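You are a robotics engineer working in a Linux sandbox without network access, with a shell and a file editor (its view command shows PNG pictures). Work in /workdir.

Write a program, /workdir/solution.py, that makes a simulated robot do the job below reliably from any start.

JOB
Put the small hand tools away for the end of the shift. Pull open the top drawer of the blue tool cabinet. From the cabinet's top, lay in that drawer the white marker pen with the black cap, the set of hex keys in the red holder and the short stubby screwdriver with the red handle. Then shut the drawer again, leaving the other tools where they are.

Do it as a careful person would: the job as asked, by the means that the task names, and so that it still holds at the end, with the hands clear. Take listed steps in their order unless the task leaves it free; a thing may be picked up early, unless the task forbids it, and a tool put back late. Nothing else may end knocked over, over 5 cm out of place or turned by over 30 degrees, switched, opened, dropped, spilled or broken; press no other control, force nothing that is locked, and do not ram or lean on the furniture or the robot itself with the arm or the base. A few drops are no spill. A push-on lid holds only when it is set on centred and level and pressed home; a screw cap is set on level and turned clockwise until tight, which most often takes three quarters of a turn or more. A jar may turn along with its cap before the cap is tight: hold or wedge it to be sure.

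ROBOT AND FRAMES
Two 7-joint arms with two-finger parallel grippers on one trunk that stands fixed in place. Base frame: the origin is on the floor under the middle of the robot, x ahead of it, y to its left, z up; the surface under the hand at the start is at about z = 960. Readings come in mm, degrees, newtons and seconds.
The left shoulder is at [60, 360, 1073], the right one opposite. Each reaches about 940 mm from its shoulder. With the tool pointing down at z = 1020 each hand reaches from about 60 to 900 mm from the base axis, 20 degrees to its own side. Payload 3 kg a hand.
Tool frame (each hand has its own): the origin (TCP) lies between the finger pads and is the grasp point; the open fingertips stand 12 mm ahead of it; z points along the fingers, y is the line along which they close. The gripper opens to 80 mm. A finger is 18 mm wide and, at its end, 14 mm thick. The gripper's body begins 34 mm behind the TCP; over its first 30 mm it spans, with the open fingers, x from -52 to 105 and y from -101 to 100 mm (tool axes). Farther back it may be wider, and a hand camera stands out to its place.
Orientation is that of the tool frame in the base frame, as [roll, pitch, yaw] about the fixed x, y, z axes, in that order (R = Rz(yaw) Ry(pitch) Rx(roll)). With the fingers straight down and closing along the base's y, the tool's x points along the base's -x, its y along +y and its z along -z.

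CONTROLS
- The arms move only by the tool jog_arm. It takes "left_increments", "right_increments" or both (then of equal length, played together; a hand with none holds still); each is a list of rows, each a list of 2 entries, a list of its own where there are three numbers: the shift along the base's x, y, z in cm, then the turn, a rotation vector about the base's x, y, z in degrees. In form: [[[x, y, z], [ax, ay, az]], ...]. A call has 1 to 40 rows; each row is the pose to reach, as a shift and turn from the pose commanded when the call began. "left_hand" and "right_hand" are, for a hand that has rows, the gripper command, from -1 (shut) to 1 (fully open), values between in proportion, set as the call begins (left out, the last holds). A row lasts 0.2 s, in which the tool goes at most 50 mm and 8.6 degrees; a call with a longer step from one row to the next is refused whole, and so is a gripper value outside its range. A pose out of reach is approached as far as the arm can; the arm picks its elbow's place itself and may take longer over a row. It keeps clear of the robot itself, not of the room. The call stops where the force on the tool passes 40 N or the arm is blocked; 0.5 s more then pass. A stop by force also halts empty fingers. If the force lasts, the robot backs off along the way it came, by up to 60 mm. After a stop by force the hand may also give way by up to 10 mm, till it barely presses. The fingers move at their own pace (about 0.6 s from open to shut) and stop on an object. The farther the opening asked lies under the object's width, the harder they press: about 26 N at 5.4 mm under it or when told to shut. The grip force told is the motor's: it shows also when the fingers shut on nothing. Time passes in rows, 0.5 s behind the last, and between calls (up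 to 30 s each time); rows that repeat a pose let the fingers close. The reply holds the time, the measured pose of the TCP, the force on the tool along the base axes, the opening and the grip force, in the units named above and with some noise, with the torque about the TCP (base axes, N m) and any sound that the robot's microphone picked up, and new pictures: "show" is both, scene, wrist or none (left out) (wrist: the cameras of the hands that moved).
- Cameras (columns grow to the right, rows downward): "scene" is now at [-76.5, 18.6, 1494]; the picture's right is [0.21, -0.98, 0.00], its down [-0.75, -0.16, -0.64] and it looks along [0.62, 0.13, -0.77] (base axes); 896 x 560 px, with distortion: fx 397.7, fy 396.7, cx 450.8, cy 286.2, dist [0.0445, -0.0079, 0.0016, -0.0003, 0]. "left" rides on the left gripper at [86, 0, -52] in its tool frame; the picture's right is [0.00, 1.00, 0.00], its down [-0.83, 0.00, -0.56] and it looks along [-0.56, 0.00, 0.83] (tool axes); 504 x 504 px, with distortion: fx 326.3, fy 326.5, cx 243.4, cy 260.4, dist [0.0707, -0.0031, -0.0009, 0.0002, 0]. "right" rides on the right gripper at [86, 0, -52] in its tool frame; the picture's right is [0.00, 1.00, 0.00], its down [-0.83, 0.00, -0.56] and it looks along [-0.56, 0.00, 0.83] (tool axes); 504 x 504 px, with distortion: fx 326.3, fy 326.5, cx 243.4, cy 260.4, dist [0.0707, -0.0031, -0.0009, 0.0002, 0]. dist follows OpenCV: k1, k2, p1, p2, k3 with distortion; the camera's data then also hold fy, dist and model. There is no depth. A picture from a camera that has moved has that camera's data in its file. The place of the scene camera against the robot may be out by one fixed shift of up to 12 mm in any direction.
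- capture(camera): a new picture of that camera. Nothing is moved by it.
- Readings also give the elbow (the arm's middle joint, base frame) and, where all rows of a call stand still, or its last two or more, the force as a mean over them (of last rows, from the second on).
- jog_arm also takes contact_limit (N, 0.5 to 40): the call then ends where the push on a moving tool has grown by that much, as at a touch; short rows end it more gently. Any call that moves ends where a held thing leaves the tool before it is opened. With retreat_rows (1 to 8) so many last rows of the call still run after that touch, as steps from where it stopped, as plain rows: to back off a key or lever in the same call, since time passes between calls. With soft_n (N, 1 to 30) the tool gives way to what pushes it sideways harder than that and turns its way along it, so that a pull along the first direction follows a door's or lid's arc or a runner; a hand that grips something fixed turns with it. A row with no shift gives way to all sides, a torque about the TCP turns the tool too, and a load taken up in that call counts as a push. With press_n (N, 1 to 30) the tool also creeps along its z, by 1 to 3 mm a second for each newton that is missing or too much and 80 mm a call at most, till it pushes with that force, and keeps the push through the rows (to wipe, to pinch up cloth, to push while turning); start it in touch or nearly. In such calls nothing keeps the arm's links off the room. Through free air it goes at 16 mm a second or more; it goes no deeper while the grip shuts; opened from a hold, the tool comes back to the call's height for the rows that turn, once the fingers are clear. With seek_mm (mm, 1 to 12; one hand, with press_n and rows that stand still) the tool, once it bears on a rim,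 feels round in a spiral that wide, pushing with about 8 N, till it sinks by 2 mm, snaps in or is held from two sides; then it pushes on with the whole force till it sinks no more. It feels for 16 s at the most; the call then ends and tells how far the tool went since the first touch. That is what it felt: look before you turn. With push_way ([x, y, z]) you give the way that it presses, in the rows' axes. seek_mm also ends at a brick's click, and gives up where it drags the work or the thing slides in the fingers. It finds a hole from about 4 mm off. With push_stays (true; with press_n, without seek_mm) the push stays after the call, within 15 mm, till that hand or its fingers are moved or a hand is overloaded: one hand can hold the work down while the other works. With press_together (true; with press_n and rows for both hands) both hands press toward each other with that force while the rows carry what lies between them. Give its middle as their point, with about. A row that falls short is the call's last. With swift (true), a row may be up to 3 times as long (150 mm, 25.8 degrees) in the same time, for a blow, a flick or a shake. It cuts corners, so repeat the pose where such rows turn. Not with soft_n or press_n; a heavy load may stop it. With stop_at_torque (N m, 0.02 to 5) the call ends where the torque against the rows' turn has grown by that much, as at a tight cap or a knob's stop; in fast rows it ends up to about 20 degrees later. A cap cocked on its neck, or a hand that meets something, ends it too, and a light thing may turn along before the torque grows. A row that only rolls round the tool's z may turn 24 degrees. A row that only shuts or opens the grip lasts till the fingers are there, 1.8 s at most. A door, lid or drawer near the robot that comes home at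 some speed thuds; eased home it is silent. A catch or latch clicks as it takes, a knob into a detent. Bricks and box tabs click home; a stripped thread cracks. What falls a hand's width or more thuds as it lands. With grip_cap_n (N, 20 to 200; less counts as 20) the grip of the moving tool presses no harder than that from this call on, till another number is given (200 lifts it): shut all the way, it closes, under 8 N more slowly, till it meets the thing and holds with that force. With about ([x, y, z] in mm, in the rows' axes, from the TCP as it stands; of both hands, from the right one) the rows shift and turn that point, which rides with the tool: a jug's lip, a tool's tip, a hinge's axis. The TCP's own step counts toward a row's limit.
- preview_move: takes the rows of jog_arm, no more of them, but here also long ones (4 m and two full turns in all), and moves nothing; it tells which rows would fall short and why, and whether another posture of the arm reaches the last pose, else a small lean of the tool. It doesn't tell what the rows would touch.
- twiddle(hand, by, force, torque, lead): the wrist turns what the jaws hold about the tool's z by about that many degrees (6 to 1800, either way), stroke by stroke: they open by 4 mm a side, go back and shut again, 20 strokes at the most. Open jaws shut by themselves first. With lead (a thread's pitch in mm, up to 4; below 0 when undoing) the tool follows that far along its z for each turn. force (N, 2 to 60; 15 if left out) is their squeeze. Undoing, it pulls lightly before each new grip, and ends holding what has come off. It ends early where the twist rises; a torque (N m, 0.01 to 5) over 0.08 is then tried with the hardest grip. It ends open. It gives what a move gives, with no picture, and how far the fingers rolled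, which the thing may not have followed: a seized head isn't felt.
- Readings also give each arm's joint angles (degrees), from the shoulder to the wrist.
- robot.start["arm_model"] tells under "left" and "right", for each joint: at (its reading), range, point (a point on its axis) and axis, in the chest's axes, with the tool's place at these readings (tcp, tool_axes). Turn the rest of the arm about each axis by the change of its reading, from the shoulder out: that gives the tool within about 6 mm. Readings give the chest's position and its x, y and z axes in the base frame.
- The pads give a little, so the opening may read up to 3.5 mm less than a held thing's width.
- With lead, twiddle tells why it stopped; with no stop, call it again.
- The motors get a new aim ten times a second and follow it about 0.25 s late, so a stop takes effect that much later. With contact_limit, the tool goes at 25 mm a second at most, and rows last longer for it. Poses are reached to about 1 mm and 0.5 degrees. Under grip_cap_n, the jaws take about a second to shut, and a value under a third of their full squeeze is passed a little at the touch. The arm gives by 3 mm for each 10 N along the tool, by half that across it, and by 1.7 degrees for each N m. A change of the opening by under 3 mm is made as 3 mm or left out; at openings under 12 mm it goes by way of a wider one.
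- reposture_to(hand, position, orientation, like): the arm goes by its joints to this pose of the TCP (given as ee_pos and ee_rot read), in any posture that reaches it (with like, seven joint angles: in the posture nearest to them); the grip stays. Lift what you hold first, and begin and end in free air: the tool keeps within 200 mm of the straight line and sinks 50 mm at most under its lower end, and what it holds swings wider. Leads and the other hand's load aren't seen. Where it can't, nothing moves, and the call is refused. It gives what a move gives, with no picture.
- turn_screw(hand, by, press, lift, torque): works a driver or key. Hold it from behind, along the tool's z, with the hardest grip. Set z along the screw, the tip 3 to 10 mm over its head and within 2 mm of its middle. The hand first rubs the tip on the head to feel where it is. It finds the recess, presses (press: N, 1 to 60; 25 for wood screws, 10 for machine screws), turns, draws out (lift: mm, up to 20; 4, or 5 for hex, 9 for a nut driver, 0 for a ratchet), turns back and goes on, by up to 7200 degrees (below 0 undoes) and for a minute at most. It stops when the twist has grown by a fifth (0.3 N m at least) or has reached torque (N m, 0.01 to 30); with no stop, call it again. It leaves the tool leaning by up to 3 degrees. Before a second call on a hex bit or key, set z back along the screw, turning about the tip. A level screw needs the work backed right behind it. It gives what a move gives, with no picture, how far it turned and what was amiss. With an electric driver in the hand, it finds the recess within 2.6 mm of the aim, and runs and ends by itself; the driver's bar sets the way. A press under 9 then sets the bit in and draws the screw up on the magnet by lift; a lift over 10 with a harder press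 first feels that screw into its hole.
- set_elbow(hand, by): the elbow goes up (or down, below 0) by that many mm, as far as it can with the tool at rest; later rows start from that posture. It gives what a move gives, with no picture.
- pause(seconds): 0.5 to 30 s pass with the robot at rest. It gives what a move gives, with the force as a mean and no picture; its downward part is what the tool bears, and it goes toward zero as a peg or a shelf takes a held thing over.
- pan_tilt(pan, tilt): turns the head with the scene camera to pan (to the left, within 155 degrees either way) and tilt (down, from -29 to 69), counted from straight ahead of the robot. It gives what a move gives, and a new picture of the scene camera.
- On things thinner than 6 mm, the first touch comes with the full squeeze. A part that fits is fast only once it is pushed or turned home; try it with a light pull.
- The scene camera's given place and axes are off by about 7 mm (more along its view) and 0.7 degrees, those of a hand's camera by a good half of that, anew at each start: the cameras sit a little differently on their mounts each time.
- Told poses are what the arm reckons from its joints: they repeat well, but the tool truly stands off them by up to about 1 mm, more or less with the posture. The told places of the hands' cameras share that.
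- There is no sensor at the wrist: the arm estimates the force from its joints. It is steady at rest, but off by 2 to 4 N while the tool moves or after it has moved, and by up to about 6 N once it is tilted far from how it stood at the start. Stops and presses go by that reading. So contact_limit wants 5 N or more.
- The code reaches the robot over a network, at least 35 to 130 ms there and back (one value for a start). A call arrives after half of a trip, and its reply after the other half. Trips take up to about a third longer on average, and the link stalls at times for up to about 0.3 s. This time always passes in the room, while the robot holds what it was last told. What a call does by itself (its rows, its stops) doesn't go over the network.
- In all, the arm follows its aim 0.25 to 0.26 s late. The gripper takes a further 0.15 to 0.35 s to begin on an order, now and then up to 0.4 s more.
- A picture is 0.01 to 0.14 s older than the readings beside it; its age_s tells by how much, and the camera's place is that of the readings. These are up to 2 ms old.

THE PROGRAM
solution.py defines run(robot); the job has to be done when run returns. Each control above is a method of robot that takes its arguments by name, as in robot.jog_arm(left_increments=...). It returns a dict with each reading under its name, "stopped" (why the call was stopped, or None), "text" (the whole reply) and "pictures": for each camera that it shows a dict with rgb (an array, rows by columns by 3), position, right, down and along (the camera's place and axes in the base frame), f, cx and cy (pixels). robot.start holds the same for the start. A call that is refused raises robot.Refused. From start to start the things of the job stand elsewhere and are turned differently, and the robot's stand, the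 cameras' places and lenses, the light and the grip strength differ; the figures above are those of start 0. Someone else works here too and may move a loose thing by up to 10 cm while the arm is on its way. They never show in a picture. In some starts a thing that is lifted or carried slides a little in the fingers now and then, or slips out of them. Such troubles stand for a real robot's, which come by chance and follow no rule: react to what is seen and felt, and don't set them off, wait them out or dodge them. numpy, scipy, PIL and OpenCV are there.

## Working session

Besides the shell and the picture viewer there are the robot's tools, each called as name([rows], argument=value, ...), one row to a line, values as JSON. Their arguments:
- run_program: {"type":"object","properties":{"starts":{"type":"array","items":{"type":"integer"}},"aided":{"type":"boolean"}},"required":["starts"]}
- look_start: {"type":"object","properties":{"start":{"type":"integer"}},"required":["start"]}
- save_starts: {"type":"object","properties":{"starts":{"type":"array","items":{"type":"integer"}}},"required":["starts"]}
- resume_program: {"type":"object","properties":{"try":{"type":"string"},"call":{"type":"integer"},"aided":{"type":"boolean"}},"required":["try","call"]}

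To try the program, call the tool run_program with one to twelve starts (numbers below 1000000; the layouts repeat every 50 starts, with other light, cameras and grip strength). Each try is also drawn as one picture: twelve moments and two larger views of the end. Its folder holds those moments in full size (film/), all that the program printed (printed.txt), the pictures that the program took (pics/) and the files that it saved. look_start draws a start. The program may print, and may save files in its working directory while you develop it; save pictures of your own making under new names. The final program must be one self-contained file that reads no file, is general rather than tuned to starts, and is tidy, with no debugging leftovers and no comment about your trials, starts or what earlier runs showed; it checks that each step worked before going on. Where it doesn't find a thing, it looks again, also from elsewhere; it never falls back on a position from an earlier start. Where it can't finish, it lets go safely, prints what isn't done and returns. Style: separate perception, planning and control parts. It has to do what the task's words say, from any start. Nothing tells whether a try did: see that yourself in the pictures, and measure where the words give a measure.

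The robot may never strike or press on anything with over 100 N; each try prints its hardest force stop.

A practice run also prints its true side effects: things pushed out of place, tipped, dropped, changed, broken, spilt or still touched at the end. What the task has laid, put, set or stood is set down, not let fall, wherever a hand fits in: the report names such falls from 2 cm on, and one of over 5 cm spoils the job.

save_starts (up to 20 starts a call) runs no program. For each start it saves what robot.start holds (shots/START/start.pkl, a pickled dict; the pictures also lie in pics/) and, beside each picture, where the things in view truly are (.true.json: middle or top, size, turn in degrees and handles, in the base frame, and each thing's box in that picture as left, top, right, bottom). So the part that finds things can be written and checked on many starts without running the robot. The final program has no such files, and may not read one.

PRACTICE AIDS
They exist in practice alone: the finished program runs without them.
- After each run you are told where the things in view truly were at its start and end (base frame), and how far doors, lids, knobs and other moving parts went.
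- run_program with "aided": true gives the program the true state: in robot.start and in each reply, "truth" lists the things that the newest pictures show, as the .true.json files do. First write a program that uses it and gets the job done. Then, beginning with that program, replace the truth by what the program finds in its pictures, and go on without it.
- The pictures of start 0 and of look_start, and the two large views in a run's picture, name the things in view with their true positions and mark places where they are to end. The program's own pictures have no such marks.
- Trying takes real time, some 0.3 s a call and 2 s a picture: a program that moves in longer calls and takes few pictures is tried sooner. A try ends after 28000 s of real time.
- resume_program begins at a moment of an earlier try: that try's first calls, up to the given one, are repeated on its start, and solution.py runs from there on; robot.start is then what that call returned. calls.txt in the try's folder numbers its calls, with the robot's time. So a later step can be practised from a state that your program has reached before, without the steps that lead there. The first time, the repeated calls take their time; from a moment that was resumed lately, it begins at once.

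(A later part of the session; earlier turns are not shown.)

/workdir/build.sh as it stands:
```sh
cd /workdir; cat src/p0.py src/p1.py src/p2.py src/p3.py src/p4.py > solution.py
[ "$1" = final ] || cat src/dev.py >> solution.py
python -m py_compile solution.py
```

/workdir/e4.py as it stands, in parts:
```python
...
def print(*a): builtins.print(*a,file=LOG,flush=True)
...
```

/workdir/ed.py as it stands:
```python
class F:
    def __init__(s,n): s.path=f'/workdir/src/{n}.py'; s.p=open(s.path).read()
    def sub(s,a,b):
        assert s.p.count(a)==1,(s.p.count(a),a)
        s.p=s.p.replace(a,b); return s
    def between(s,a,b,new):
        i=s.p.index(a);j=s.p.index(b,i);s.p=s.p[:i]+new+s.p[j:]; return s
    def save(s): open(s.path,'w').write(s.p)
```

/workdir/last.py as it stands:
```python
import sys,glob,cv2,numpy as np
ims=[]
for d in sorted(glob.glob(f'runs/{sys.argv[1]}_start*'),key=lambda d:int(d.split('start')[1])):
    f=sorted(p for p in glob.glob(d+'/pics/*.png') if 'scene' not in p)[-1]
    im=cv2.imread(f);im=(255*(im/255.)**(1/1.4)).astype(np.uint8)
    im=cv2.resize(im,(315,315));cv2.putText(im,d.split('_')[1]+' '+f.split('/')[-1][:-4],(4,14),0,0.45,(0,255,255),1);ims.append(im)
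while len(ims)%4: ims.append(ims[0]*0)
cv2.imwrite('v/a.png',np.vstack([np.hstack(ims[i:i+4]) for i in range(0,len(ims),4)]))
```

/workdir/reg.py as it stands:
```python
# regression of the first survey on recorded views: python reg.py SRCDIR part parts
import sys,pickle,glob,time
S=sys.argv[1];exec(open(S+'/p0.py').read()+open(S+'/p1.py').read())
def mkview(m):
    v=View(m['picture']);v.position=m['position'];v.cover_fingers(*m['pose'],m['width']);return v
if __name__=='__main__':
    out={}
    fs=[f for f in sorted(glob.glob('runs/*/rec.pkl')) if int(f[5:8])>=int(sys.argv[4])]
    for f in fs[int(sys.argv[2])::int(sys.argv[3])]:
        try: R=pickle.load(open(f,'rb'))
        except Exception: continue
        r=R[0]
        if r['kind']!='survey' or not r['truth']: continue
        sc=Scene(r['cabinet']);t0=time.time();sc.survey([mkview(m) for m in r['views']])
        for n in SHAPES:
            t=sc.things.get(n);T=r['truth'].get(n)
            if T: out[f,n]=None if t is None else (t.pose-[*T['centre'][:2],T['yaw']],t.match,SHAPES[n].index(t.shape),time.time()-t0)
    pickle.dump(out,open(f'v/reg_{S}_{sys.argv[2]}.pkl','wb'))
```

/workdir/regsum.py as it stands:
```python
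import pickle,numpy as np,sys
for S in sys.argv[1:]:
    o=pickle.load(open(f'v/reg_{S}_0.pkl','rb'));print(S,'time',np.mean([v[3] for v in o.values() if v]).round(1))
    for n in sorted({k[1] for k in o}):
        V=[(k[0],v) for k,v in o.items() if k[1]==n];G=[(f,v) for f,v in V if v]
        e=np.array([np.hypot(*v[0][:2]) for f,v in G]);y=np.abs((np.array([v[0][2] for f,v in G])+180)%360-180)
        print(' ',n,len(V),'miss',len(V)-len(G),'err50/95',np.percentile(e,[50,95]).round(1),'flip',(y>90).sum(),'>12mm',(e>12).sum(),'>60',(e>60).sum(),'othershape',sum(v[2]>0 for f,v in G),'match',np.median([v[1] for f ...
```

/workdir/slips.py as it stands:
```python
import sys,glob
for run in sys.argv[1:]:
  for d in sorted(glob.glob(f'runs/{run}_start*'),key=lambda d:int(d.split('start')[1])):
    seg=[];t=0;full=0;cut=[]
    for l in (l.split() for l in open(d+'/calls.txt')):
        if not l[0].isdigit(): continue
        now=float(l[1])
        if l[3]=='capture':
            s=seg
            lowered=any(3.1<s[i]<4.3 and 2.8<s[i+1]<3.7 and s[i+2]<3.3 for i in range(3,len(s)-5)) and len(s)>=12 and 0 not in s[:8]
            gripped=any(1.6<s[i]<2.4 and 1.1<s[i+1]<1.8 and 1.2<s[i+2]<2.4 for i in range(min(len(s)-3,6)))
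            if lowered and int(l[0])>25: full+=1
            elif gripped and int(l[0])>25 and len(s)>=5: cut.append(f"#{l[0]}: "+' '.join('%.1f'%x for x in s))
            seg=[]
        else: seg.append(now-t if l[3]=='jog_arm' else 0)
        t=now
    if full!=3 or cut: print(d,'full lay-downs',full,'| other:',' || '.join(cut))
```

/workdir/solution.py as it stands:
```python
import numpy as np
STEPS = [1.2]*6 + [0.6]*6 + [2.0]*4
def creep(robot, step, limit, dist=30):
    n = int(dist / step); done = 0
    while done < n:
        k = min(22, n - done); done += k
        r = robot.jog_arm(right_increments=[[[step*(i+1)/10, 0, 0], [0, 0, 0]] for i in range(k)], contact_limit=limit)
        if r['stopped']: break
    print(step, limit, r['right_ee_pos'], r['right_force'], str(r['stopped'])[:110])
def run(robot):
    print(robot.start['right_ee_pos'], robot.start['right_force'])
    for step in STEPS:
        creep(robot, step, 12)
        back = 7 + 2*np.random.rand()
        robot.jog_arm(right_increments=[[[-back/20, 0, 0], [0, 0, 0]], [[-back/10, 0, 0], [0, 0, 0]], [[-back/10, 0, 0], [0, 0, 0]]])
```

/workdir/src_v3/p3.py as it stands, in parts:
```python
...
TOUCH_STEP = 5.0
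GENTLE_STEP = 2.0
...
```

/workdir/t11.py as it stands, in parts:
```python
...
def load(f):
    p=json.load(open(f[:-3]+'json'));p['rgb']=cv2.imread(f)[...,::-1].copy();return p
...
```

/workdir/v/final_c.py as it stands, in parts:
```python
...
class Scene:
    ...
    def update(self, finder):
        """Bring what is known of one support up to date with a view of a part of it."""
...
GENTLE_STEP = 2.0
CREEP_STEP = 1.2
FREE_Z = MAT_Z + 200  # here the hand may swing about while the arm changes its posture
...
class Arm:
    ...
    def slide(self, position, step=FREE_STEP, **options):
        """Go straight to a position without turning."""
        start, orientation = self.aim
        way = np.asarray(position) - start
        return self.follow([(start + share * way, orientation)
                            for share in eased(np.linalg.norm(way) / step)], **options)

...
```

```bash
cd /workdir && grep -n "CREEP_STEP" src/p*.py && sed -i 's/^CREEP_STEP = 1.2/CREEP_STEP = 0.6/' src/p3.py && sh build.sh final && diff solution.py v/final_c.py; (timeout 560 python reg.py src 0 1 20; python regsum.py src_v3 src)
```

```text
src/p3.py:10:CREEP_STEP = 1.2
src/p4.py:158:                    at_stop = not arm.slide(home + 20 * inward, CREEP_STEP, contact_limit=force)
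1226c1226
< CREEP_STEP = 0.6
---
> CREEP_STEP = 1.2
src_v3 time 2.9
  flat screwdriver 110 miss 0 err50/95 [2.6 4.7] flip 0 >12mm 0 >60 0 othershape 0 match 0.81
  hex key set 110 miss 1 err50/95 [1.7 3.9] flip 2 >12mm 0 >60 0 othershape 0 match 0.86
  marker pen 110 miss 0 err50/95 [2.8 5.1] flip 1 >12mm 1 >60 1 othershape 0 match 0.75
  spirit level 110 miss 0 err50/95 [2.2 4.1] flip 109 >12mm 0 >60 0 othershape 0 match 0.93
  stubby screwdriver 110 miss 1 err50/95 [2.6 5.6] flip 0 >12mm 0 >60 0 othershape 0 match 0.74
  wire brush 110 miss 0 err50/95 [4.9 8.5] flip 1 >12mm 0 >60 0 othershape 0 match 0.85
src time 3.5
  flat screwdriver 110 miss 0 err50/95 [2.6 4.4] flip 0 >12mm 0 >60 0 othershape 0 match 0.81
  hex key set 110 miss 1 err50/95 [1.7 3.7] flip 11 >12mm 0 >60 0 othershape 0 match 0.86
  marker pen 110 miss 0 err50/95 [2.6 5.1] flip 1 >12mm 1 >60 1 othershape 0 match 0.75
  spirit level 110 miss 0 err50/95 [2.  3.5] flip 109 >12mm 0 >60 0 othershape 0 match 0.93
  stubby screwdriver 110 miss 1 err50/95 [2.6 5.9] flip 0 >12mm 0 >60 0 othershape 0 match 0.73
  wire brush 110 miss 0 err50/95 [4.4 7.7] flip 1 >12mm 0 >60 0 othershape 0 match 0.85
```

```bash
cd /workdir; ls -la v/reg_src_0.pkl v/reg_src_v3_0.pkl; ls runs/0[2-4]*/rec.pkl | wc -l; cat > rs2.py <<'EOF'
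import pickle,numpy as np,sys,glob
o={}
for f in glob.glob('v/reg_src_[0-9].pkl'): o.update(pickle.load(open(f,'rb')))
for n in sorted({k[1] for k in o}):
    V=[(k[0],v) for k,v in o.items() if k[1]==n];G=[(f,v) for f,v in V if v]
    e=np.array([np.hypot(*v[0][:2]) for f,v in G]);y=np.abs((np.array([v[0][2] for f,v in G])+180)%360-180)
    print(' ',n,len(V),'miss',len(V)-len(G),'err50/95',np.percentile(e,[50,95]).round(1),'flip',(y>90).sum(),'>12mm',(e>12).sum(),'>60',(e>60).sum(),'othershape',sum(v[2]>0 for f,v in G))
EOF
(OMP_NUM_THREADS=1 timeout 570 python reg.py src 0 2 20 & OMP_NUM_THREADS=1 timeout 570 python reg.py src 1 2 20; wait); ls -la v/reg_src_?.pkl; python rs2.py
```

```text
-rw-r--r-- 1 agent agent 65776 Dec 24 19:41 v/reg_src_0.pkl
-rw-r--r-- 1 agent agent 65776 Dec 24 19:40 v/reg_src_v3_0.pkl
125
-rw-r--r-- 1 agent agent 37826 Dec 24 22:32 v/reg_src_0.pkl
-rw-r--r-- 1 agent agent 37061 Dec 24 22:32 v/reg_src_1.pkl
  flat screwdriver 125 miss 0 err50/95 [2.7 4.5] flip 0 >12mm 0 >60 0 othershape 0
  hex key set 125 miss 1 err50/95 [1.8 3.8] flip 3 >12mm 0 >60 0 othershape 0
  marker pen 125 miss 0 err50/95 [2.6 5. ] flip 1 >12mm 1 >60 1 othershape 0
  spirit level 125 miss 0 err50/95 [2.  3.8] flip 124 >12mm 0 >60 0 othershape 0
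  stubby screwdriver 125 miss 1 err50/95 [2.6 6.3] flip 0 >12mm 0 >60 0 othershape 0
  wire brush 125 miss 0 err50/95 [4.6 8.7] flip 1 >12mm 0 >60 0 othershape 0
```

```bash
cd /workdir && sh build.sh final && cp solution.py v/final_d.py && rm -rf src_v4 && cp -r src src_v4 && md5sum solution.py
```

```text
12786748e6b29c892d66d35e9f218544  solution.py
```

run_program(starts=[50015,51116,52217,53319,54420,55521,56622,57723,58824,59925,61026,62127])

```text
start 50015: the program ran to its end; ended at 369 s after 140 calls; force stops 0; side effects: none; picture: runs/052_start50015/film.png
truly, at the start (base frame, mm): top tool cabinet drawer middle [571.0, 50.0, 872.0], slid to 0.0 (shut 0.0, open 375.0); marker pen middle [550.0, -22.0, 969.0], turned -95.0 degrees; hex key set middle [745.0, -92.0, 974.0], turned -1.0 degrees; stubby screwdriver middle [770.0, 14.0, 976.0], turned 2.0 degrees; wire brush middle [488.0, 126.0, 980.0], turned -83.0 degrees; spirit level middle [629.0, 149.0, 986.0], turned -83.0 degrees; hex key middle [509.0, 348.0, 962.0], turned 7.0 degrees; flat screwdriver middle [738.0, 193.0, 975.0], turned -95.0 degrees
truly, at the end (base frame, mm): top tool cabinet drawer middle [571.0, 50.0, 872.0], slid to -0.0 (shut 0.0, open 375.0); marker pen middle [559.0, 47.0, 861.0], turned 0.0 degrees; hex key set middle [590.0, -53.0, 866.0], turned -180.0 degrees; stubby screwdriver middle [568.0, 152.0, 869.0], turned 178.0 degrees; hex key middle [509.0, 348.0, 962.0], turned 7.0 degrees
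truly, parts that move: top tool cabinet drawer slides from 0 (shut) to 375 (open) mm: 0 at the start, 0 to 248.6 on the way, -0 at the end; second tool cabinet drawer slides from 0 (shut) to 375 (open) mm: 0 at the start, 0 to 0 on the way, 0 at the end; third tool cabinet drawer slides from 0 (shut) to 375 (open) mm: 0 at the start, 0 to 0 on the way, 0 at the end; fourth tool cabinet drawer slides from 0 (shut) to 375 (open) mm: 0 at the start, 0 to 0 on the way, 0 at the end
The three tools are in the shut drawer.

start 51116: the program ran to its end; ended at 493 s after 192 calls; force stops 0; side effects: none; picture: runs/052_start51116/film.png
truly, at the start (base frame, mm): top tool cabinet drawer middle [621.0, 0.0, 872.0], slid to 0.0 (shut 0.0, open 375.0); marker pen middle [599.0, -205.0, 969.0], turned -81.0 degrees; hex key set middle [787.0, -232.0, 974.0], turned 94.0 degrees; stubby screwdriver middle [895.0, 73.0, 976.0], turned -4.0 degrees; wire brush middle [538.0, 76.0, 980.0], turned -83.0 degrees; spirit level middle [673.0, 99.0, 986.0], turned -83.0 degrees; hex key middle [559.0, 298.0, 962.0], turned 7.0 degrees; flat screwdriver middle [782.0, 143.0, 975.0], turned -95.0 degrees
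truly, at the end (base frame, mm): top tool cabinet drawer middle [621.0, 0.0, 872.0], slid to -0.0 (shut 0.0, open 375.0); marker pen middle [624.0, -6.0, 861.0], turned -14.0 degrees; hex key set middle [639.0, -102.0, 866.0], turned -180.0 degrees; stubby screwdriver middle [699.0, 19.0, 866.0], turned 6.0 degrees; hex key middle [559.0, 298.0, 962.0], turned 7.0 degrees
truly, parts that move: top tool cabinet drawer slides from 0 (shut) to 375 (open) mm: 0 at the start, 0 to 249.4 on the way, -0 at the end; second tool cabinet drawer slides from 0 (shut) to 375 (open) mm: 0 at the start, 0 to 0 on the way, 0 at the end; third tool cabinet drawer slides from 0 (shut) to 375 (open) mm: 0 at the start, 0 to 0 on the way, 0 at the end; fourth tool cabinet drawer slides from 0 (shut) to 375 (open) mm: 0 at the start, 0 to 0 on the way, 0 at the end
The three tools are in the shut drawer.

start 52217: the program ran to its end; ended at 372 s after 131 calls; force stops 0; side effects: none; picture: runs/052_start52217/film.png
truly, at the start (base frame, mm): top tool cabinet drawer middle [571.0, 0.0, 872.0], slid to 0.0 (shut 0.0, open 375.0); marker pen middle [541.0, -314.0, 969.0], turned 174.0 degrees; hex key set middle [793.0, -233.0, 974.0], turned -127.0 degrees; stubby screwdriver middle [844.0, -7.0, 976.0], turned -95.0 degrees; spirit level middle [649.0, 99.0, 986.0], turned -83.0 degrees; wire brush middle [488.0, 76.0, 980.0], turned -83.0 degrees; flat screwdriver middle [759.0, 143.0, 975.0], turned -95.0 degrees; hex key middle [509.0, 298.0, 962.0], turned 7.0 degrees; second tool cabinet drawer middle [571.0, 0.0, 779.0], slid to 0.0 (shut 0.0, open 375.0)
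truly, at the end (base frame, mm): top tool cabinet drawer middle [571.0, 0.0, 872.0], slid to -0.0 (shut 0.0, open 375.0); marker pen middle [577.0, 2.0, 860.0], turned 180.0 degrees; hex key set middle [590.0, 106.0, 866.0], turned 180.0 degrees; stubby screwdriver middle [534.0, -82.0, 868.0], turned -180.0 degrees; hex key middle [509.0, 298.0, 962.0], turned 7.0 degrees
truly, parts that move: top tool cabinet drawer slides from 0 (shut) to 375 (open) mm: 0 at the start, 0 to 249.6 on the way, -0 at the end; second tool cabinet drawer slides from 0 (shut) to 375 (open) mm: 0 at the start, 0 to 0 on the way, 0 at the end; third tool cabinet drawer slides from 0 (shut) to 375 (open) mm: 0 at the start, 0 to 0 on the way, 0 at the end; fourth tool cabinet drawer slides from 0 (shut) to 375 (open) mm: 0 at the start, 0 to 0 on the way, 0 at the end
The three tools are in the shut drawer.

start 53319: the program ran to its end; ended at 244 s after 97 calls; force stops 0; side effects: none; picture: runs/052_start53319/film.png
truly, at the start (base frame, mm): top tool cabinet drawer middle [621.0, 0.0, 872.0], slid to 0.0 (shut 0.0, open 375.0); marker pen middle [625.0, -185.0, 969.0], turned 83.0 degrees; hex key set middle [732.0, -263.0, 974.0], turned -83.0 degrees; stubby screwdriver middle [696.0, -19.0, 976.0], turned 95.0 degrees; spirit level middle [773.0, 99.0, 986.0], turned -83.0 degrees; hex key middle [559.0, 298.0, 962.0], turned 7.0 degrees; wire brush middle [538.0, 76.0, 980.0], turned -82.0 degrees; flat screwdriver middle [882.0, 143.0, 975.0], turned -95.0 degrees
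truly, at the end (base frame, mm): top tool cabinet drawer middle [621.0, 0.0, 872.0], slid to -0.0 (shut 0.0, open 375.0); marker pen middle [630.0, 0.0, 861.0], turned 0.0 degrees; hex key set middle [643.0, -101.0, 866.0], turned 180.0 degrees; stubby screwdriver middle [653.0, 87.0, 869.0], turned -1.0 degrees; hex key middle [559.0, 298.0, 962.0], turned 7.0 degrees
truly, parts that move: top tool cabinet drawer slides from 0 (shut) to 375 (open) mm: 0 at the start, 0 to 248.8 on the way, -0 at the end; second tool cabinet drawer slides from 0 (shut) to 375 (open) mm: 0 at the start, 0 to 0 on the way, 0 at the end; third tool cabinet drawer slides from 0 (shut) to 375 (open) mm: 0 at the start, 0 to 0 on the way, 0 at the end; fourth tool cabinet drawer slides from 0 (shut) to 375 (open) mm: 0 at the start, 0 to 0 on the way, 0 at the end
The three tools are in the shut drawer.

start 54420: the program ran to its end; ended at 313 s after 105 calls; force stops 0; side effects: none; picture: runs/052_start54420/film.png
truly, at the start (base frame, mm): top tool cabinet drawer middle [621.0, 0.0, 872.0], slid to 0.0 (shut 0.0, open 375.0); marker pen middle [629.0, -297.0, 969.0], turned -18.0 degrees; hex key set middle [764.0, -183.0, 974.0], turned 166.0 degrees; stubby screwdriver middle [887.0, 72.0, 976.0], turned 125.0 degrees; wire brush middle [538.0, 76.0, 980.0], turned -82.0 degrees; spirit level middle [676.0, 99.0, 986.0], turned -83.0 degrees; hex key middle [559.0, 298.0, 962.0], turned 7.0 degrees; flat screwdriver middle [785.0, 143.0, 975.0], turned -95.0 degrees
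truly, at the end (base frame, mm): top tool cabinet drawer middle [621.0, 0.0, 872.0], slid to -0.0 (shut 0.0, open 375.0); marker pen middle [622.0, -2.0, 861.0], turned 0.0 degrees; hex key set middle [637.0, -102.0, 866.0], turned 0.0 degrees; stubby screwdriver middle [584.0, 79.0, 869.0], turned -18.0 degrees; hex key middle [559.0, 298.0, 962.0], turned 7.0 degrees
truly, parts that move: top tool cabinet drawer slides from 0 (shut) to 375 (open) mm: 0 at the start, 0 to 247.9 on the way, -0 at the end; second tool cabinet drawer slides from 0 (shut) to 375 (open) mm: 0 at the start, 0 to 0 on the way, 0 at the end; third tool cabinet drawer slides from 0 (shut) to 375 (open) mm: 0 at the start, 0 to 0 on the way, 0 at the end; fourth tool cabinet drawer slides from 0 (shut) to 375 (open) mm: 0 at the start, 0 to 0 on the way, 0 at the end
The three tools are in the shut drawer.

start 55521: the program ran to its end; ended at 400 s after 127 calls; force stops 0; side effects: none; picture: runs/052_start55521/film.png
truly, at the start (base frame, mm): top tool cabinet drawer middle [621.0, 100.0, 872.0], slid to 0.0 (shut 0.0, open 375.0); marker pen middle [544.0, -144.0, 969.0], turned -66.0 degrees; hex key set middle [691.0, -141.0, 974.0], turned -104.0 degrees; stubby screwdriver middle [868.0, -49.0, 976.0], turned -108.0 degrees; hex key middle [559.0, 398.0, 962.0], turned 7.0 degrees; wire brush middle [538.0, 176.0, 980.0], turned -83.0 degrees; spirit level middle [683.0, 199.0, 986.0], turned -83.0 degrees; flat screwdriver middle [792.0, 243.0, 975.0], turned -95.0 degrees
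truly, at the end (base frame, mm): top tool cabinet drawer middle [621.0, 100.0, 872.0], slid to -0.0 (shut 0.0, open 375.0); marker pen middle [626.0, 101.0, 861.0], turned 0.0 degrees; hex key set middle [608.0, 0.0, 866.0], turned 179.0 degrees; stubby screwdriver middle [619.0, 192.0, 862.0], turned -175.0 degrees; hex key middle [559.0, 398.0, 962.0], turned 7.0 degrees
truly, parts that move: top tool cabinet drawer slides from 0 (shut) to 375 (open) mm: 0 at the start, 0 to 248.3 on the way, -0 at the end; second tool cabinet drawer slides from 0 (shut) to 375 (open) mm: 0 at the start, 0 to 0 on the way, 0 at the end; third tool cabinet drawer slides from 0 (shut) to 375 (open) mm: 0 at the start, 0 to 0 on the way, 0 at the end; fourth tool cabinet drawer slides from 0 (shut) to 375 (open) mm: 0 at the start, 0 to 0 on the way, 0 at the end
The three tools are in the shut drawer.

start 56622: the program ran to its end; ended at 245 s after 99 calls; force stops 0; side effects: none; picture: runs/052_start56622/film.png
truly, at the start (base frame, mm): top tool cabinet drawer middle [571.0, 0.0, 872.0], slid to 0.0 (shut 0.0, open 375.0); marker pen middle [489.0, -199.0, 969.0], turned -70.0 degrees; hex key set middle [617.0, -281.0, 974.0], turned 132.0 degrees; stubby screwdriver middle [778.0, -121.0, 976.0], turned -177.0 degrees; spirit level middle [643.0, 99.0, 986.0], turned -83.0 degrees; wire brush middle [488.0, 76.0, 980.0], turned -82.0 degrees; flat screwdriver middle [752.0, 143.0, 975.0], turned -95.0 degrees; hex key middle [509.0, 298.0, 962.0], turned 7.0 degrees; second tool cabinet drawer middle [571.0, 0.0, 779.0], slid to 0.0 (shut 0.0, open 375.0)
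truly, at the end (base frame, mm): top tool cabinet drawer middle [571.0, 0.0, 872.0], slid to -0.0 (shut 0.0, open 375.0); marker pen middle [573.0, 1.0, 861.0], turned -180.0 degrees; hex key set middle [558.0, 101.0, 866.0], turned 180.0 degrees; stubby screwdriver middle [596.0, -106.0, 868.0], turned 0.0 degrees; hex key middle [509.0, 298.0, 962.0], turned 7.0 degrees
truly, parts that move: top tool cabinet drawer slides from 0 (shut) to 375 (open) mm: 0 at the start, 0 to 248.7 on the way, -0 at the end; second tool cabinet drawer slides from 0 (shut) to 375 (open) mm: 0 at the start, 0 to 0 on the way, 0 at the end; third tool cabinet drawer slides from 0 (shut) to 375 (open) mm: 0 at the start, 0 to 0 on the way, 0 at the end; fourth tool cabinet drawer slides from 0 (shut) to 375 (open) mm: 0 at the start, 0 to 0 on the way, 0 at the end
The three tools are in the shut drawer.

start 57723: the program ran to its end; ended at 242 s after 96 calls; force stops 0; side effects: none; picture: runs/052_start57723/film.png
truly, at the start (base frame, mm): top tool cabinet drawer middle [571.0, 100.0, 872.0], slid to 0.0 (shut 0.0, open 375.0); marker pen middle [479.0, -116.0, 969.0], turned 78.0 degrees; hex key set middle [676.0, -135.0, 974.0], turned 9.0 degrees; stubby screwdriver middle [791.0, -92.0, 976.0], turned 2.0 degrees; wire brush middle [488.0, 176.0, 980.0], turned -82.0 degrees; spirit level middle [688.0, 164.0, 986.0], turned -83.0 degrees; hex key middle [509.0, 398.0, 962.0], turned 7.0 degrees; flat screwdriver middle [797.0, 208.0, 975.0], turned -95.0 degrees; second tool cabinet drawer middle [571.0, 100.0, 779.0], slid to 0.0 (shut 0.0, open 375.0)
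truly, at the end (base frame, mm): top tool cabinet drawer middle [571.0, 100.0, 872.0], slid to -0.0 (shut 0.0, open 375.0); marker pen middle [562.0, 102.0, 861.0], turned 1.0 degrees; hex key set middle [566.0, -1.0, 866.0], turned 0.0 degrees; stubby screwdriver middle [548.0, 201.0, 869.0], turned 180.0 degrees; hex key middle [509.0, 398.0, 962.0], turned 7.0 degrees
truly, parts that move: top tool cabinet drawer slides from 0 (shut) to 375 (open) mm: 0 at the start, 0 to 246.3 on the way, -0 at the end; second tool cabinet drawer slides from 0 (shut) to 375 (open) mm: 0 at the start, 0 to 0 on the way, 0 at the end; third tool cabinet drawer slides from 0 (shut) to 375 (open) mm: 0 at the start, 0 to 0 on the way, 0 at the end; fourth tool cabinet drawer slides from 0 (shut) to 375 (open) mm: 0 at the start, 0 to 0 on the way, 0 at the end
The three tools are in the shut drawer.

start 58824: the program ran to its end; ended at 287 s after 112 calls; force stops 0; side effects: none; picture: runs/052_start58824/film.png
truly, at the start (base frame, mm): top tool cabinet drawer middle [571.0, 0.0, 872.0], slid to 0.0 (shut 0.0, open 375.0); marker pen middle [575.0, -212.0, 969.0], turned -161.0 degrees; hex key set middle [726.0, -112.0, 974.0], turned 82.0 degrees; stubby screwdriver middle [832.0, -191.0, 976.0], turned -161.0 degrees; spirit level middle [645.0, 99.0, 986.0], turned -83.0 degrees; wire brush middle [488.0, 76.0, 980.0], turned -82.0 degrees; hex key middle [509.0, 298.0, 962.0], turned 7.0 degrees; flat screwdriver middle [754.0, 143.0, 975.0], turned -95.0 degrees
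truly, at the end (base frame, mm): top tool cabinet drawer middle [571.0, 0.0, 872.0], slid to -0.0 (shut 0.0, open 375.0); marker pen middle [572.0, 1.0, 861.0], turned -180.0 degrees; hex key set middle [615.0, 72.0, 866.0], turned 0.0 degrees; stubby screwdriver middle [596.0, -100.0, 869.0], turned 2.0 degrees; hex key middle [509.0, 298.0, 962.0], turned 7.0 degrees
truly, parts that move: top tool cabinet drawer slides from 0 (shut) to 375 (open) mm: 0 at the start, 0 to 247.2 on the way, -0 at the end; second tool cabinet drawer slides from 0 (shut) to 375 (open) mm: 0 at the start, 0 to 0 on the way, 0 at the end; third tool cabinet drawer slides from 0 (shut) to 375 (open) mm: 0 at the start, 0 to 0 on the way, 0 at the end; fourth tool cabinet drawer slides from 0 (shut) to 375 (open) mm: 0 at the start, 0 to 0 on the way, 0 at the end
The three tools are in the shut drawer.

start 59925: the program ran to its end; ended at 252 s after 104 calls; force stops 0; side effects: none; picture: runs/052_start59925/film.png
truly, at the start (base frame, mm): top tool cabinet drawer middle [521.0, 50.0, 872.0], slid to 0.0 (shut 0.0, open 375.0); marker pen middle [590.0, -184.0, 969.0], turned 126.0 degrees; hex key set middle [784.0, -173.0, 974.0], turned 56.0 degrees; stubby screwdriver middle [691.0, 18.0, 976.0], turned 66.0 degrees; spirit level middle [599.0, 149.0, 986.0], turned -83.0 degrees; flat screwdriver middle [708.0, 193.0, 975.0], turned -95.0 degrees; hex key middle [459.0, 348.0, 962.0], turned 7.0 degrees; wire brush middle [438.0, 126.0, 980.0], turned -83.0 degrees
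truly, at the end (base frame, mm): top tool cabinet drawer middle [521.0, 50.0, 872.0], slid to -0.0 (shut 0.0, open 375.0); marker pen middle [490.0, 54.0, 861.0], turned 179.0 degrees; hex key set middle [502.0, 137.0, 866.0], turned 0.0 degrees; stubby screwdriver middle [498.0, -59.0, 868.0], turned 0.0 degrees; hex key middle [459.0, 348.0, 962.0], turned 7.0 degrees
truly, parts that move: top tool cabinet drawer slides from 0 (shut) to 375 (open) mm: 0 at the start, 0 to 199.2 on the way, -0 at the end; second tool cabinet drawer slides from 0 (shut) to 375 (open) mm: 0 at the start, 0 to 0 on the way, 0 at the end; third tool cabinet drawer slides from 0 (shut) to 375 (open) mm: 0 at the start, 0 to 0 on the way, 0 at the end; fourth tool cabinet drawer slides from 0 (shut) to 375 (open) mm: 0 at the start, 0 to 0 on the way, 0 at the end
The three tools are in the shut drawer.

start 61026: the program ran to its end; ended at 324 s after 115 calls; force stops 1, the hardest at 40 N; side effects: none; picture: runs/052_start61026/film.png
truly, at the start (base frame, mm): top tool cabinet drawer middle [571.0, 100.0, 872.0], slid to 0.0 (shut 0.0, open 375.0); marker pen middle [628.0, -170.0, 969.0], turned 163.0 degrees; hex key set middle [770.0, -175.0, 974.0], turned -90.0 degrees; stubby screwdriver middle [848.0, -124.0, 976.0], turned 84.0 degrees; wire brush middle [488.0, 176.0, 980.0], turned -83.0 degrees; spirit level middle [688.0, 164.0, 986.0], turned -83.0 degrees; hex key middle [509.0, 398.0, 962.0], turned 7.0 degrees; flat screwdriver middle [797.0, 208.0, 975.0], turned -95.0 degrees; second tool cabinet drawer middle [571.0, 100.0, 779.0], slid to 0.0 (shut 0.0, open 375.0)
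truly, at the end (base frame, mm): top tool cabinet drawer middle [571.0, 100.0, 872.0], slid to -0.0 (shut 0.0, open 375.0); marker pen middle [574.0, 101.0, 861.0], turned 180.0 degrees; hex key set middle [589.0, -2.0, 866.0], turned 180.0 degrees; stubby screwdriver middle [541.0, 186.0, 869.0], turned 178.0 degrees; hex key middle [509.0, 398.0, 962.0], turned 7.0 degrees
truly, parts that move: top tool cabinet drawer slides from 0 (shut) to 375 (open) mm: 0 at the start, 0 to 247.9 on the way, -0 at the end; second tool cabinet drawer slides from 0 (shut) to 375 (open) mm: 0 at the start, 0 to 0 on the way, 0 at the end; third tool cabinet drawer slides from 0 (shut) to 375 (open) mm: 0 at the start, 0 to 0 on the way, 0 at the end; fourth tool cabinet drawer slides from 0 (shut) to 375 (open) mm: 0 at the start, 0 to 0 on the way, 0 at the end
The three tools are in the shut drawer.

start 62127: the program ran to its end; ended at 370 s after 127 calls; force stops 0; side effects: none; picture: runs/052_start62127/film.png
truly, at the start (base frame, mm): top tool cabinet drawer middle [571.0, 50.0, 872.0], slid to 0.0 (shut 0.0, open 375.0); marker pen middle [689.0, -212.0, 969.0], turned 173.0 degrees; hex key set middle [787.0, -135.0, 974.0], turned 7.0 degrees; stubby screwdriver middle [823.0, 45.0, 976.0], turned 79.0 degrees; spirit level middle [621.0, 149.0, 986.0], turned -83.0 degrees; hex key middle [509.0, 348.0, 962.0], turned 7.0 degrees; flat screwdriver middle [731.0, 193.0, 975.0], turned -95.0 degrees; wire brush middle [488.0, 126.0, 980.0], turned -83.0 degrees
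truly, at the end (base frame, mm): top tool cabinet drawer middle [571.0, 50.0, 872.0], slid to -0.0 (shut 0.0, open 375.0); marker pen middle [573.0, 50.0, 861.0], turned 180.0 degrees; hex key set middle [592.0, -53.0, 866.0], turned -180.0 degrees; stubby screwdriver middle [579.0, 153.0, 869.0], turned 3.0 degrees; hex key middle [509.0, 348.0, 962.0], turned 7.0 degrees
truly, parts that move: top tool cabinet drawer slides from 0 (shut) to 375 (open) mm: 0 at the start, 0 to 248 on the way, -0 at the end; second tool cabinet drawer slides from 0 (shut) to 375 (open) mm: 0 at the start, 0 to 0 on the way, 0 at the end; third tool cabinet drawer slides from 0 (shut) to 375 (open) mm: 0 at the start, 0 to 0 on the way, 0 at the end; fourth tool cabinet drawer slides from 0 (shut) to 375 (open) mm: 0 at the start, 0 to 0 on the way, 0 at the end
The three tools are in the shut drawer.
```

```bash
cd /workdir && head -3 runs/052_start61026/calls.txt; for s in 61026 57723 59925; do awk '$1+0>0{printf "%s:%.1f%s ", $1,$2-t,($4=="jog_arm"?"":substr($4,1,1)); t=$2} END{print "\n"}' runs/052_start$s/calls.txt | fold -w 220; done; python slips.py 052
```

```text
1 1.2 s pan_tilt
2 5.5 s jog_arm
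3 5.7 s capture
1:1.2p 2:4.3 3:0.2c 4:4.1 5:0.1c 6:17.0 7:3.8 8:3.3r 9:2.5 10:3.3 11:1.8 12:1.4 13:2.0 14:4.2 15:2.1 16:1.8 17:2.4 18:2.8r 19:1.6 20:0.1c 21:2.9r 22:1.9 23:0.1c 24:2.3 25:1.9 26:4.2 27:0.1c 28:2.1 29:1.4 30:2.0 31:1.9 32
:5.4 33:3.4 34:3.2 35:2.7 36:1.8 37:2.1 38:2.0 39:2.0 40:0.1c 41:4.7r 42:1.9 43:0.1c 44:3.2 45:0.1c 46:1.9 47:1.8 48:4.3 49:0.1c 50:1.9 51:1.4 52:2.0 53:1.8 54:2.5 55:2.0 56:4.3 57:3.4 58:3.2 59:2.6 60:1.6 61:2.0 62:2.0 
63:2.2 64:0.2c 65:3.1r 66:1.9 67:0.1c 68:2.1 69:1.6 70:4.2 71:0.1c 72:2.1 73:1.4 74:2.1 75:1.8 76:3.7 77:4.2 78:2.9 79:3.4 80:3.2 81:2.2 82:1.9 83:2.0 84:2.0 85:2.2 86:0.2c 87:2.4 88:1.9 89:2.8 90:2.1 91:5.0 92:5.0 93:5.
1 94:5.0 95:5.0 96:5.0 97:5.1 98:5.0 99:5.0 100:5.0 101:5.1 102:5.0 103:5.0 104:5.0 105:5.1 106:5.0 107:5.0 108:5.0 109:5.1 110:2.2 111:3.6 112:1.9 113:2.0 114:4.4 115:2.4r 

1:1.1p 2:4.3 3:0.2c 4:4.0 5:0.1c 6:16.1 7:3.8 8:3.2r 9:2.4 10:3.2 11:1.9 12:1.4 13:2.0 14:4.2 15:1.8 16:1.9 17:2.4 18:2.8r 19:1.6 20:0.2c 21:4.9r 22:1.9 23:0.1c 24:2.7 25:1.8 26:4.2 27:0.1c 28:1.9 29:1.4 30:2.0 31:1.8 32
:3.3 33:2.6 34:3.4 35:3.3 36:2.7 37:1.6 38:2.0 39:2.0 40:2.2 41:0.1c 42:3.3r 43:1.9 44:0.1c 45:2.2 46:1.6 47:4.0 48:0.1c 49:2.1 50:1.4 51:2.0 52:1.9 53:5.2 54:3.5 55:3.2 56:2.5 57:1.6 58:2.1 59:2.0 60:2.2 61:0.1c 62:6.5r
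 63:1.8 64:0.1c 65:1.9 66:1.8 67:4.0 68:0.3c 69:2.1 70:1.4 71:2.0 72:1.8 73:2.8 74:2.2 75:4.2 76:2.8 77:3.6 78:3.2 79:2.8 80:1.8 81:2.1 82:2.0 83:2.3 84:0.1c 85:2.5 86:1.8 87:2.8 88:5.0 89:5.1 90:2.6 91:5.2 92:4.1 93:3.4
 94:1.8 95:2.0 96:4.4 

1:1.1p 2:4.5 3:0.1c 4:3.8 5:0.1c 6:16.2 7:3.8 8:3.2r 9:2.4 10:3.2 11:2.7 12:1.4 13:2.1 14:3.6 15:3.4 16:1.8 17:2.4 18:2.8r 19:1.8 20:0.1c 21:3.2r 22:1.8 23:0.1c 24:2.2 25:1.9 26:3.7 27:1.6 28:1.8 29:0.1c 30:2.6 31:0.1c 3
2:2.4 33:1.8 34:4.2 35:0.1c 36:2.0 37:1.4 38:2.0 39:1.8 40:4.6 41:2.4 42:3.4 43:3.2 44:2.6 45:1.8 46:2.0 47:2.0 48:2.0 49:0.2c 50:3.4r 51:1.8 52:0.1c 53:1.9 54:2.0 55:4.0 56:0.1c 57:1.9 58:1.4 59:2.0 60:1.8 61:3.1 62:4.4
 63:3.0 64:3.6 65:3.2 66:2.6 67:1.8 68:2.0 69:2.1 70:2.2 71:0.0c 72:3.7r 73:1.8 74:0.1c 75:1.9 76:1.8 77:4.2 78:0.1c 79:1.8 80:1.4 81:2.1 82:1.8 83:2.5 84:2.4 85:4.8 86:3.4 87:3.2 88:2.2 89:1.6 90:2.0 91:2.0 92:2.2 93:0.
1c 94:2.4 95:1.8 96:2.8 97:5.0 98:5.1 99:5.0 100:3.7 101:3.4 102:1.8 103:2.0 104:4.4 

runs/052_start50015 full lay-downs 3 | other: #85: 2.1 1.4 2.1 1.8 2.4 5.0 1.5
runs/052_start51116 full lay-downs 2 | other: #46: 1.9 1.4 2.1 1.8 2.5 3.5 || #73: 2.1 1.4 2.1 1.8 2.8 2.9 || #122: 1.9 1.4 2.1 1.6 2.0 1.9 || #135: 1.9 1.4 2.1 1.3 2.3 1.8 || #175: 2.1 1.4 2.1 1.8 5.6 3.0 3.3 2.0 1.7 2.2
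```

```bash
cd /workdir && python - <<'EOF'
from ed import F
F('p4').sub("""                arm.slide(home - 16 * inward, TOUCH_STEP, contact_limit=20)
""","""                arm.slide(start + 30 * inward, GENTLE_STEP, contact_limit=20)  # meet the pull softly
                arm.slide(home - 16 * inward, TOUCH_STEP, contact_limit=20)
""").save()
EOF
sh build.sh final && diff solution.py v/final_d.py; awk 'length>105' solution.py | wc -l; cp solution.py v/final_e.py; rm -rf src_v4; cp -r src src_v4; python last.py 052
```

```text
1543d1542
<                 arm.slide(start + 30 * inward, GENTLE_STEP, contact_limit=20)  # meet the pull softly
0
```

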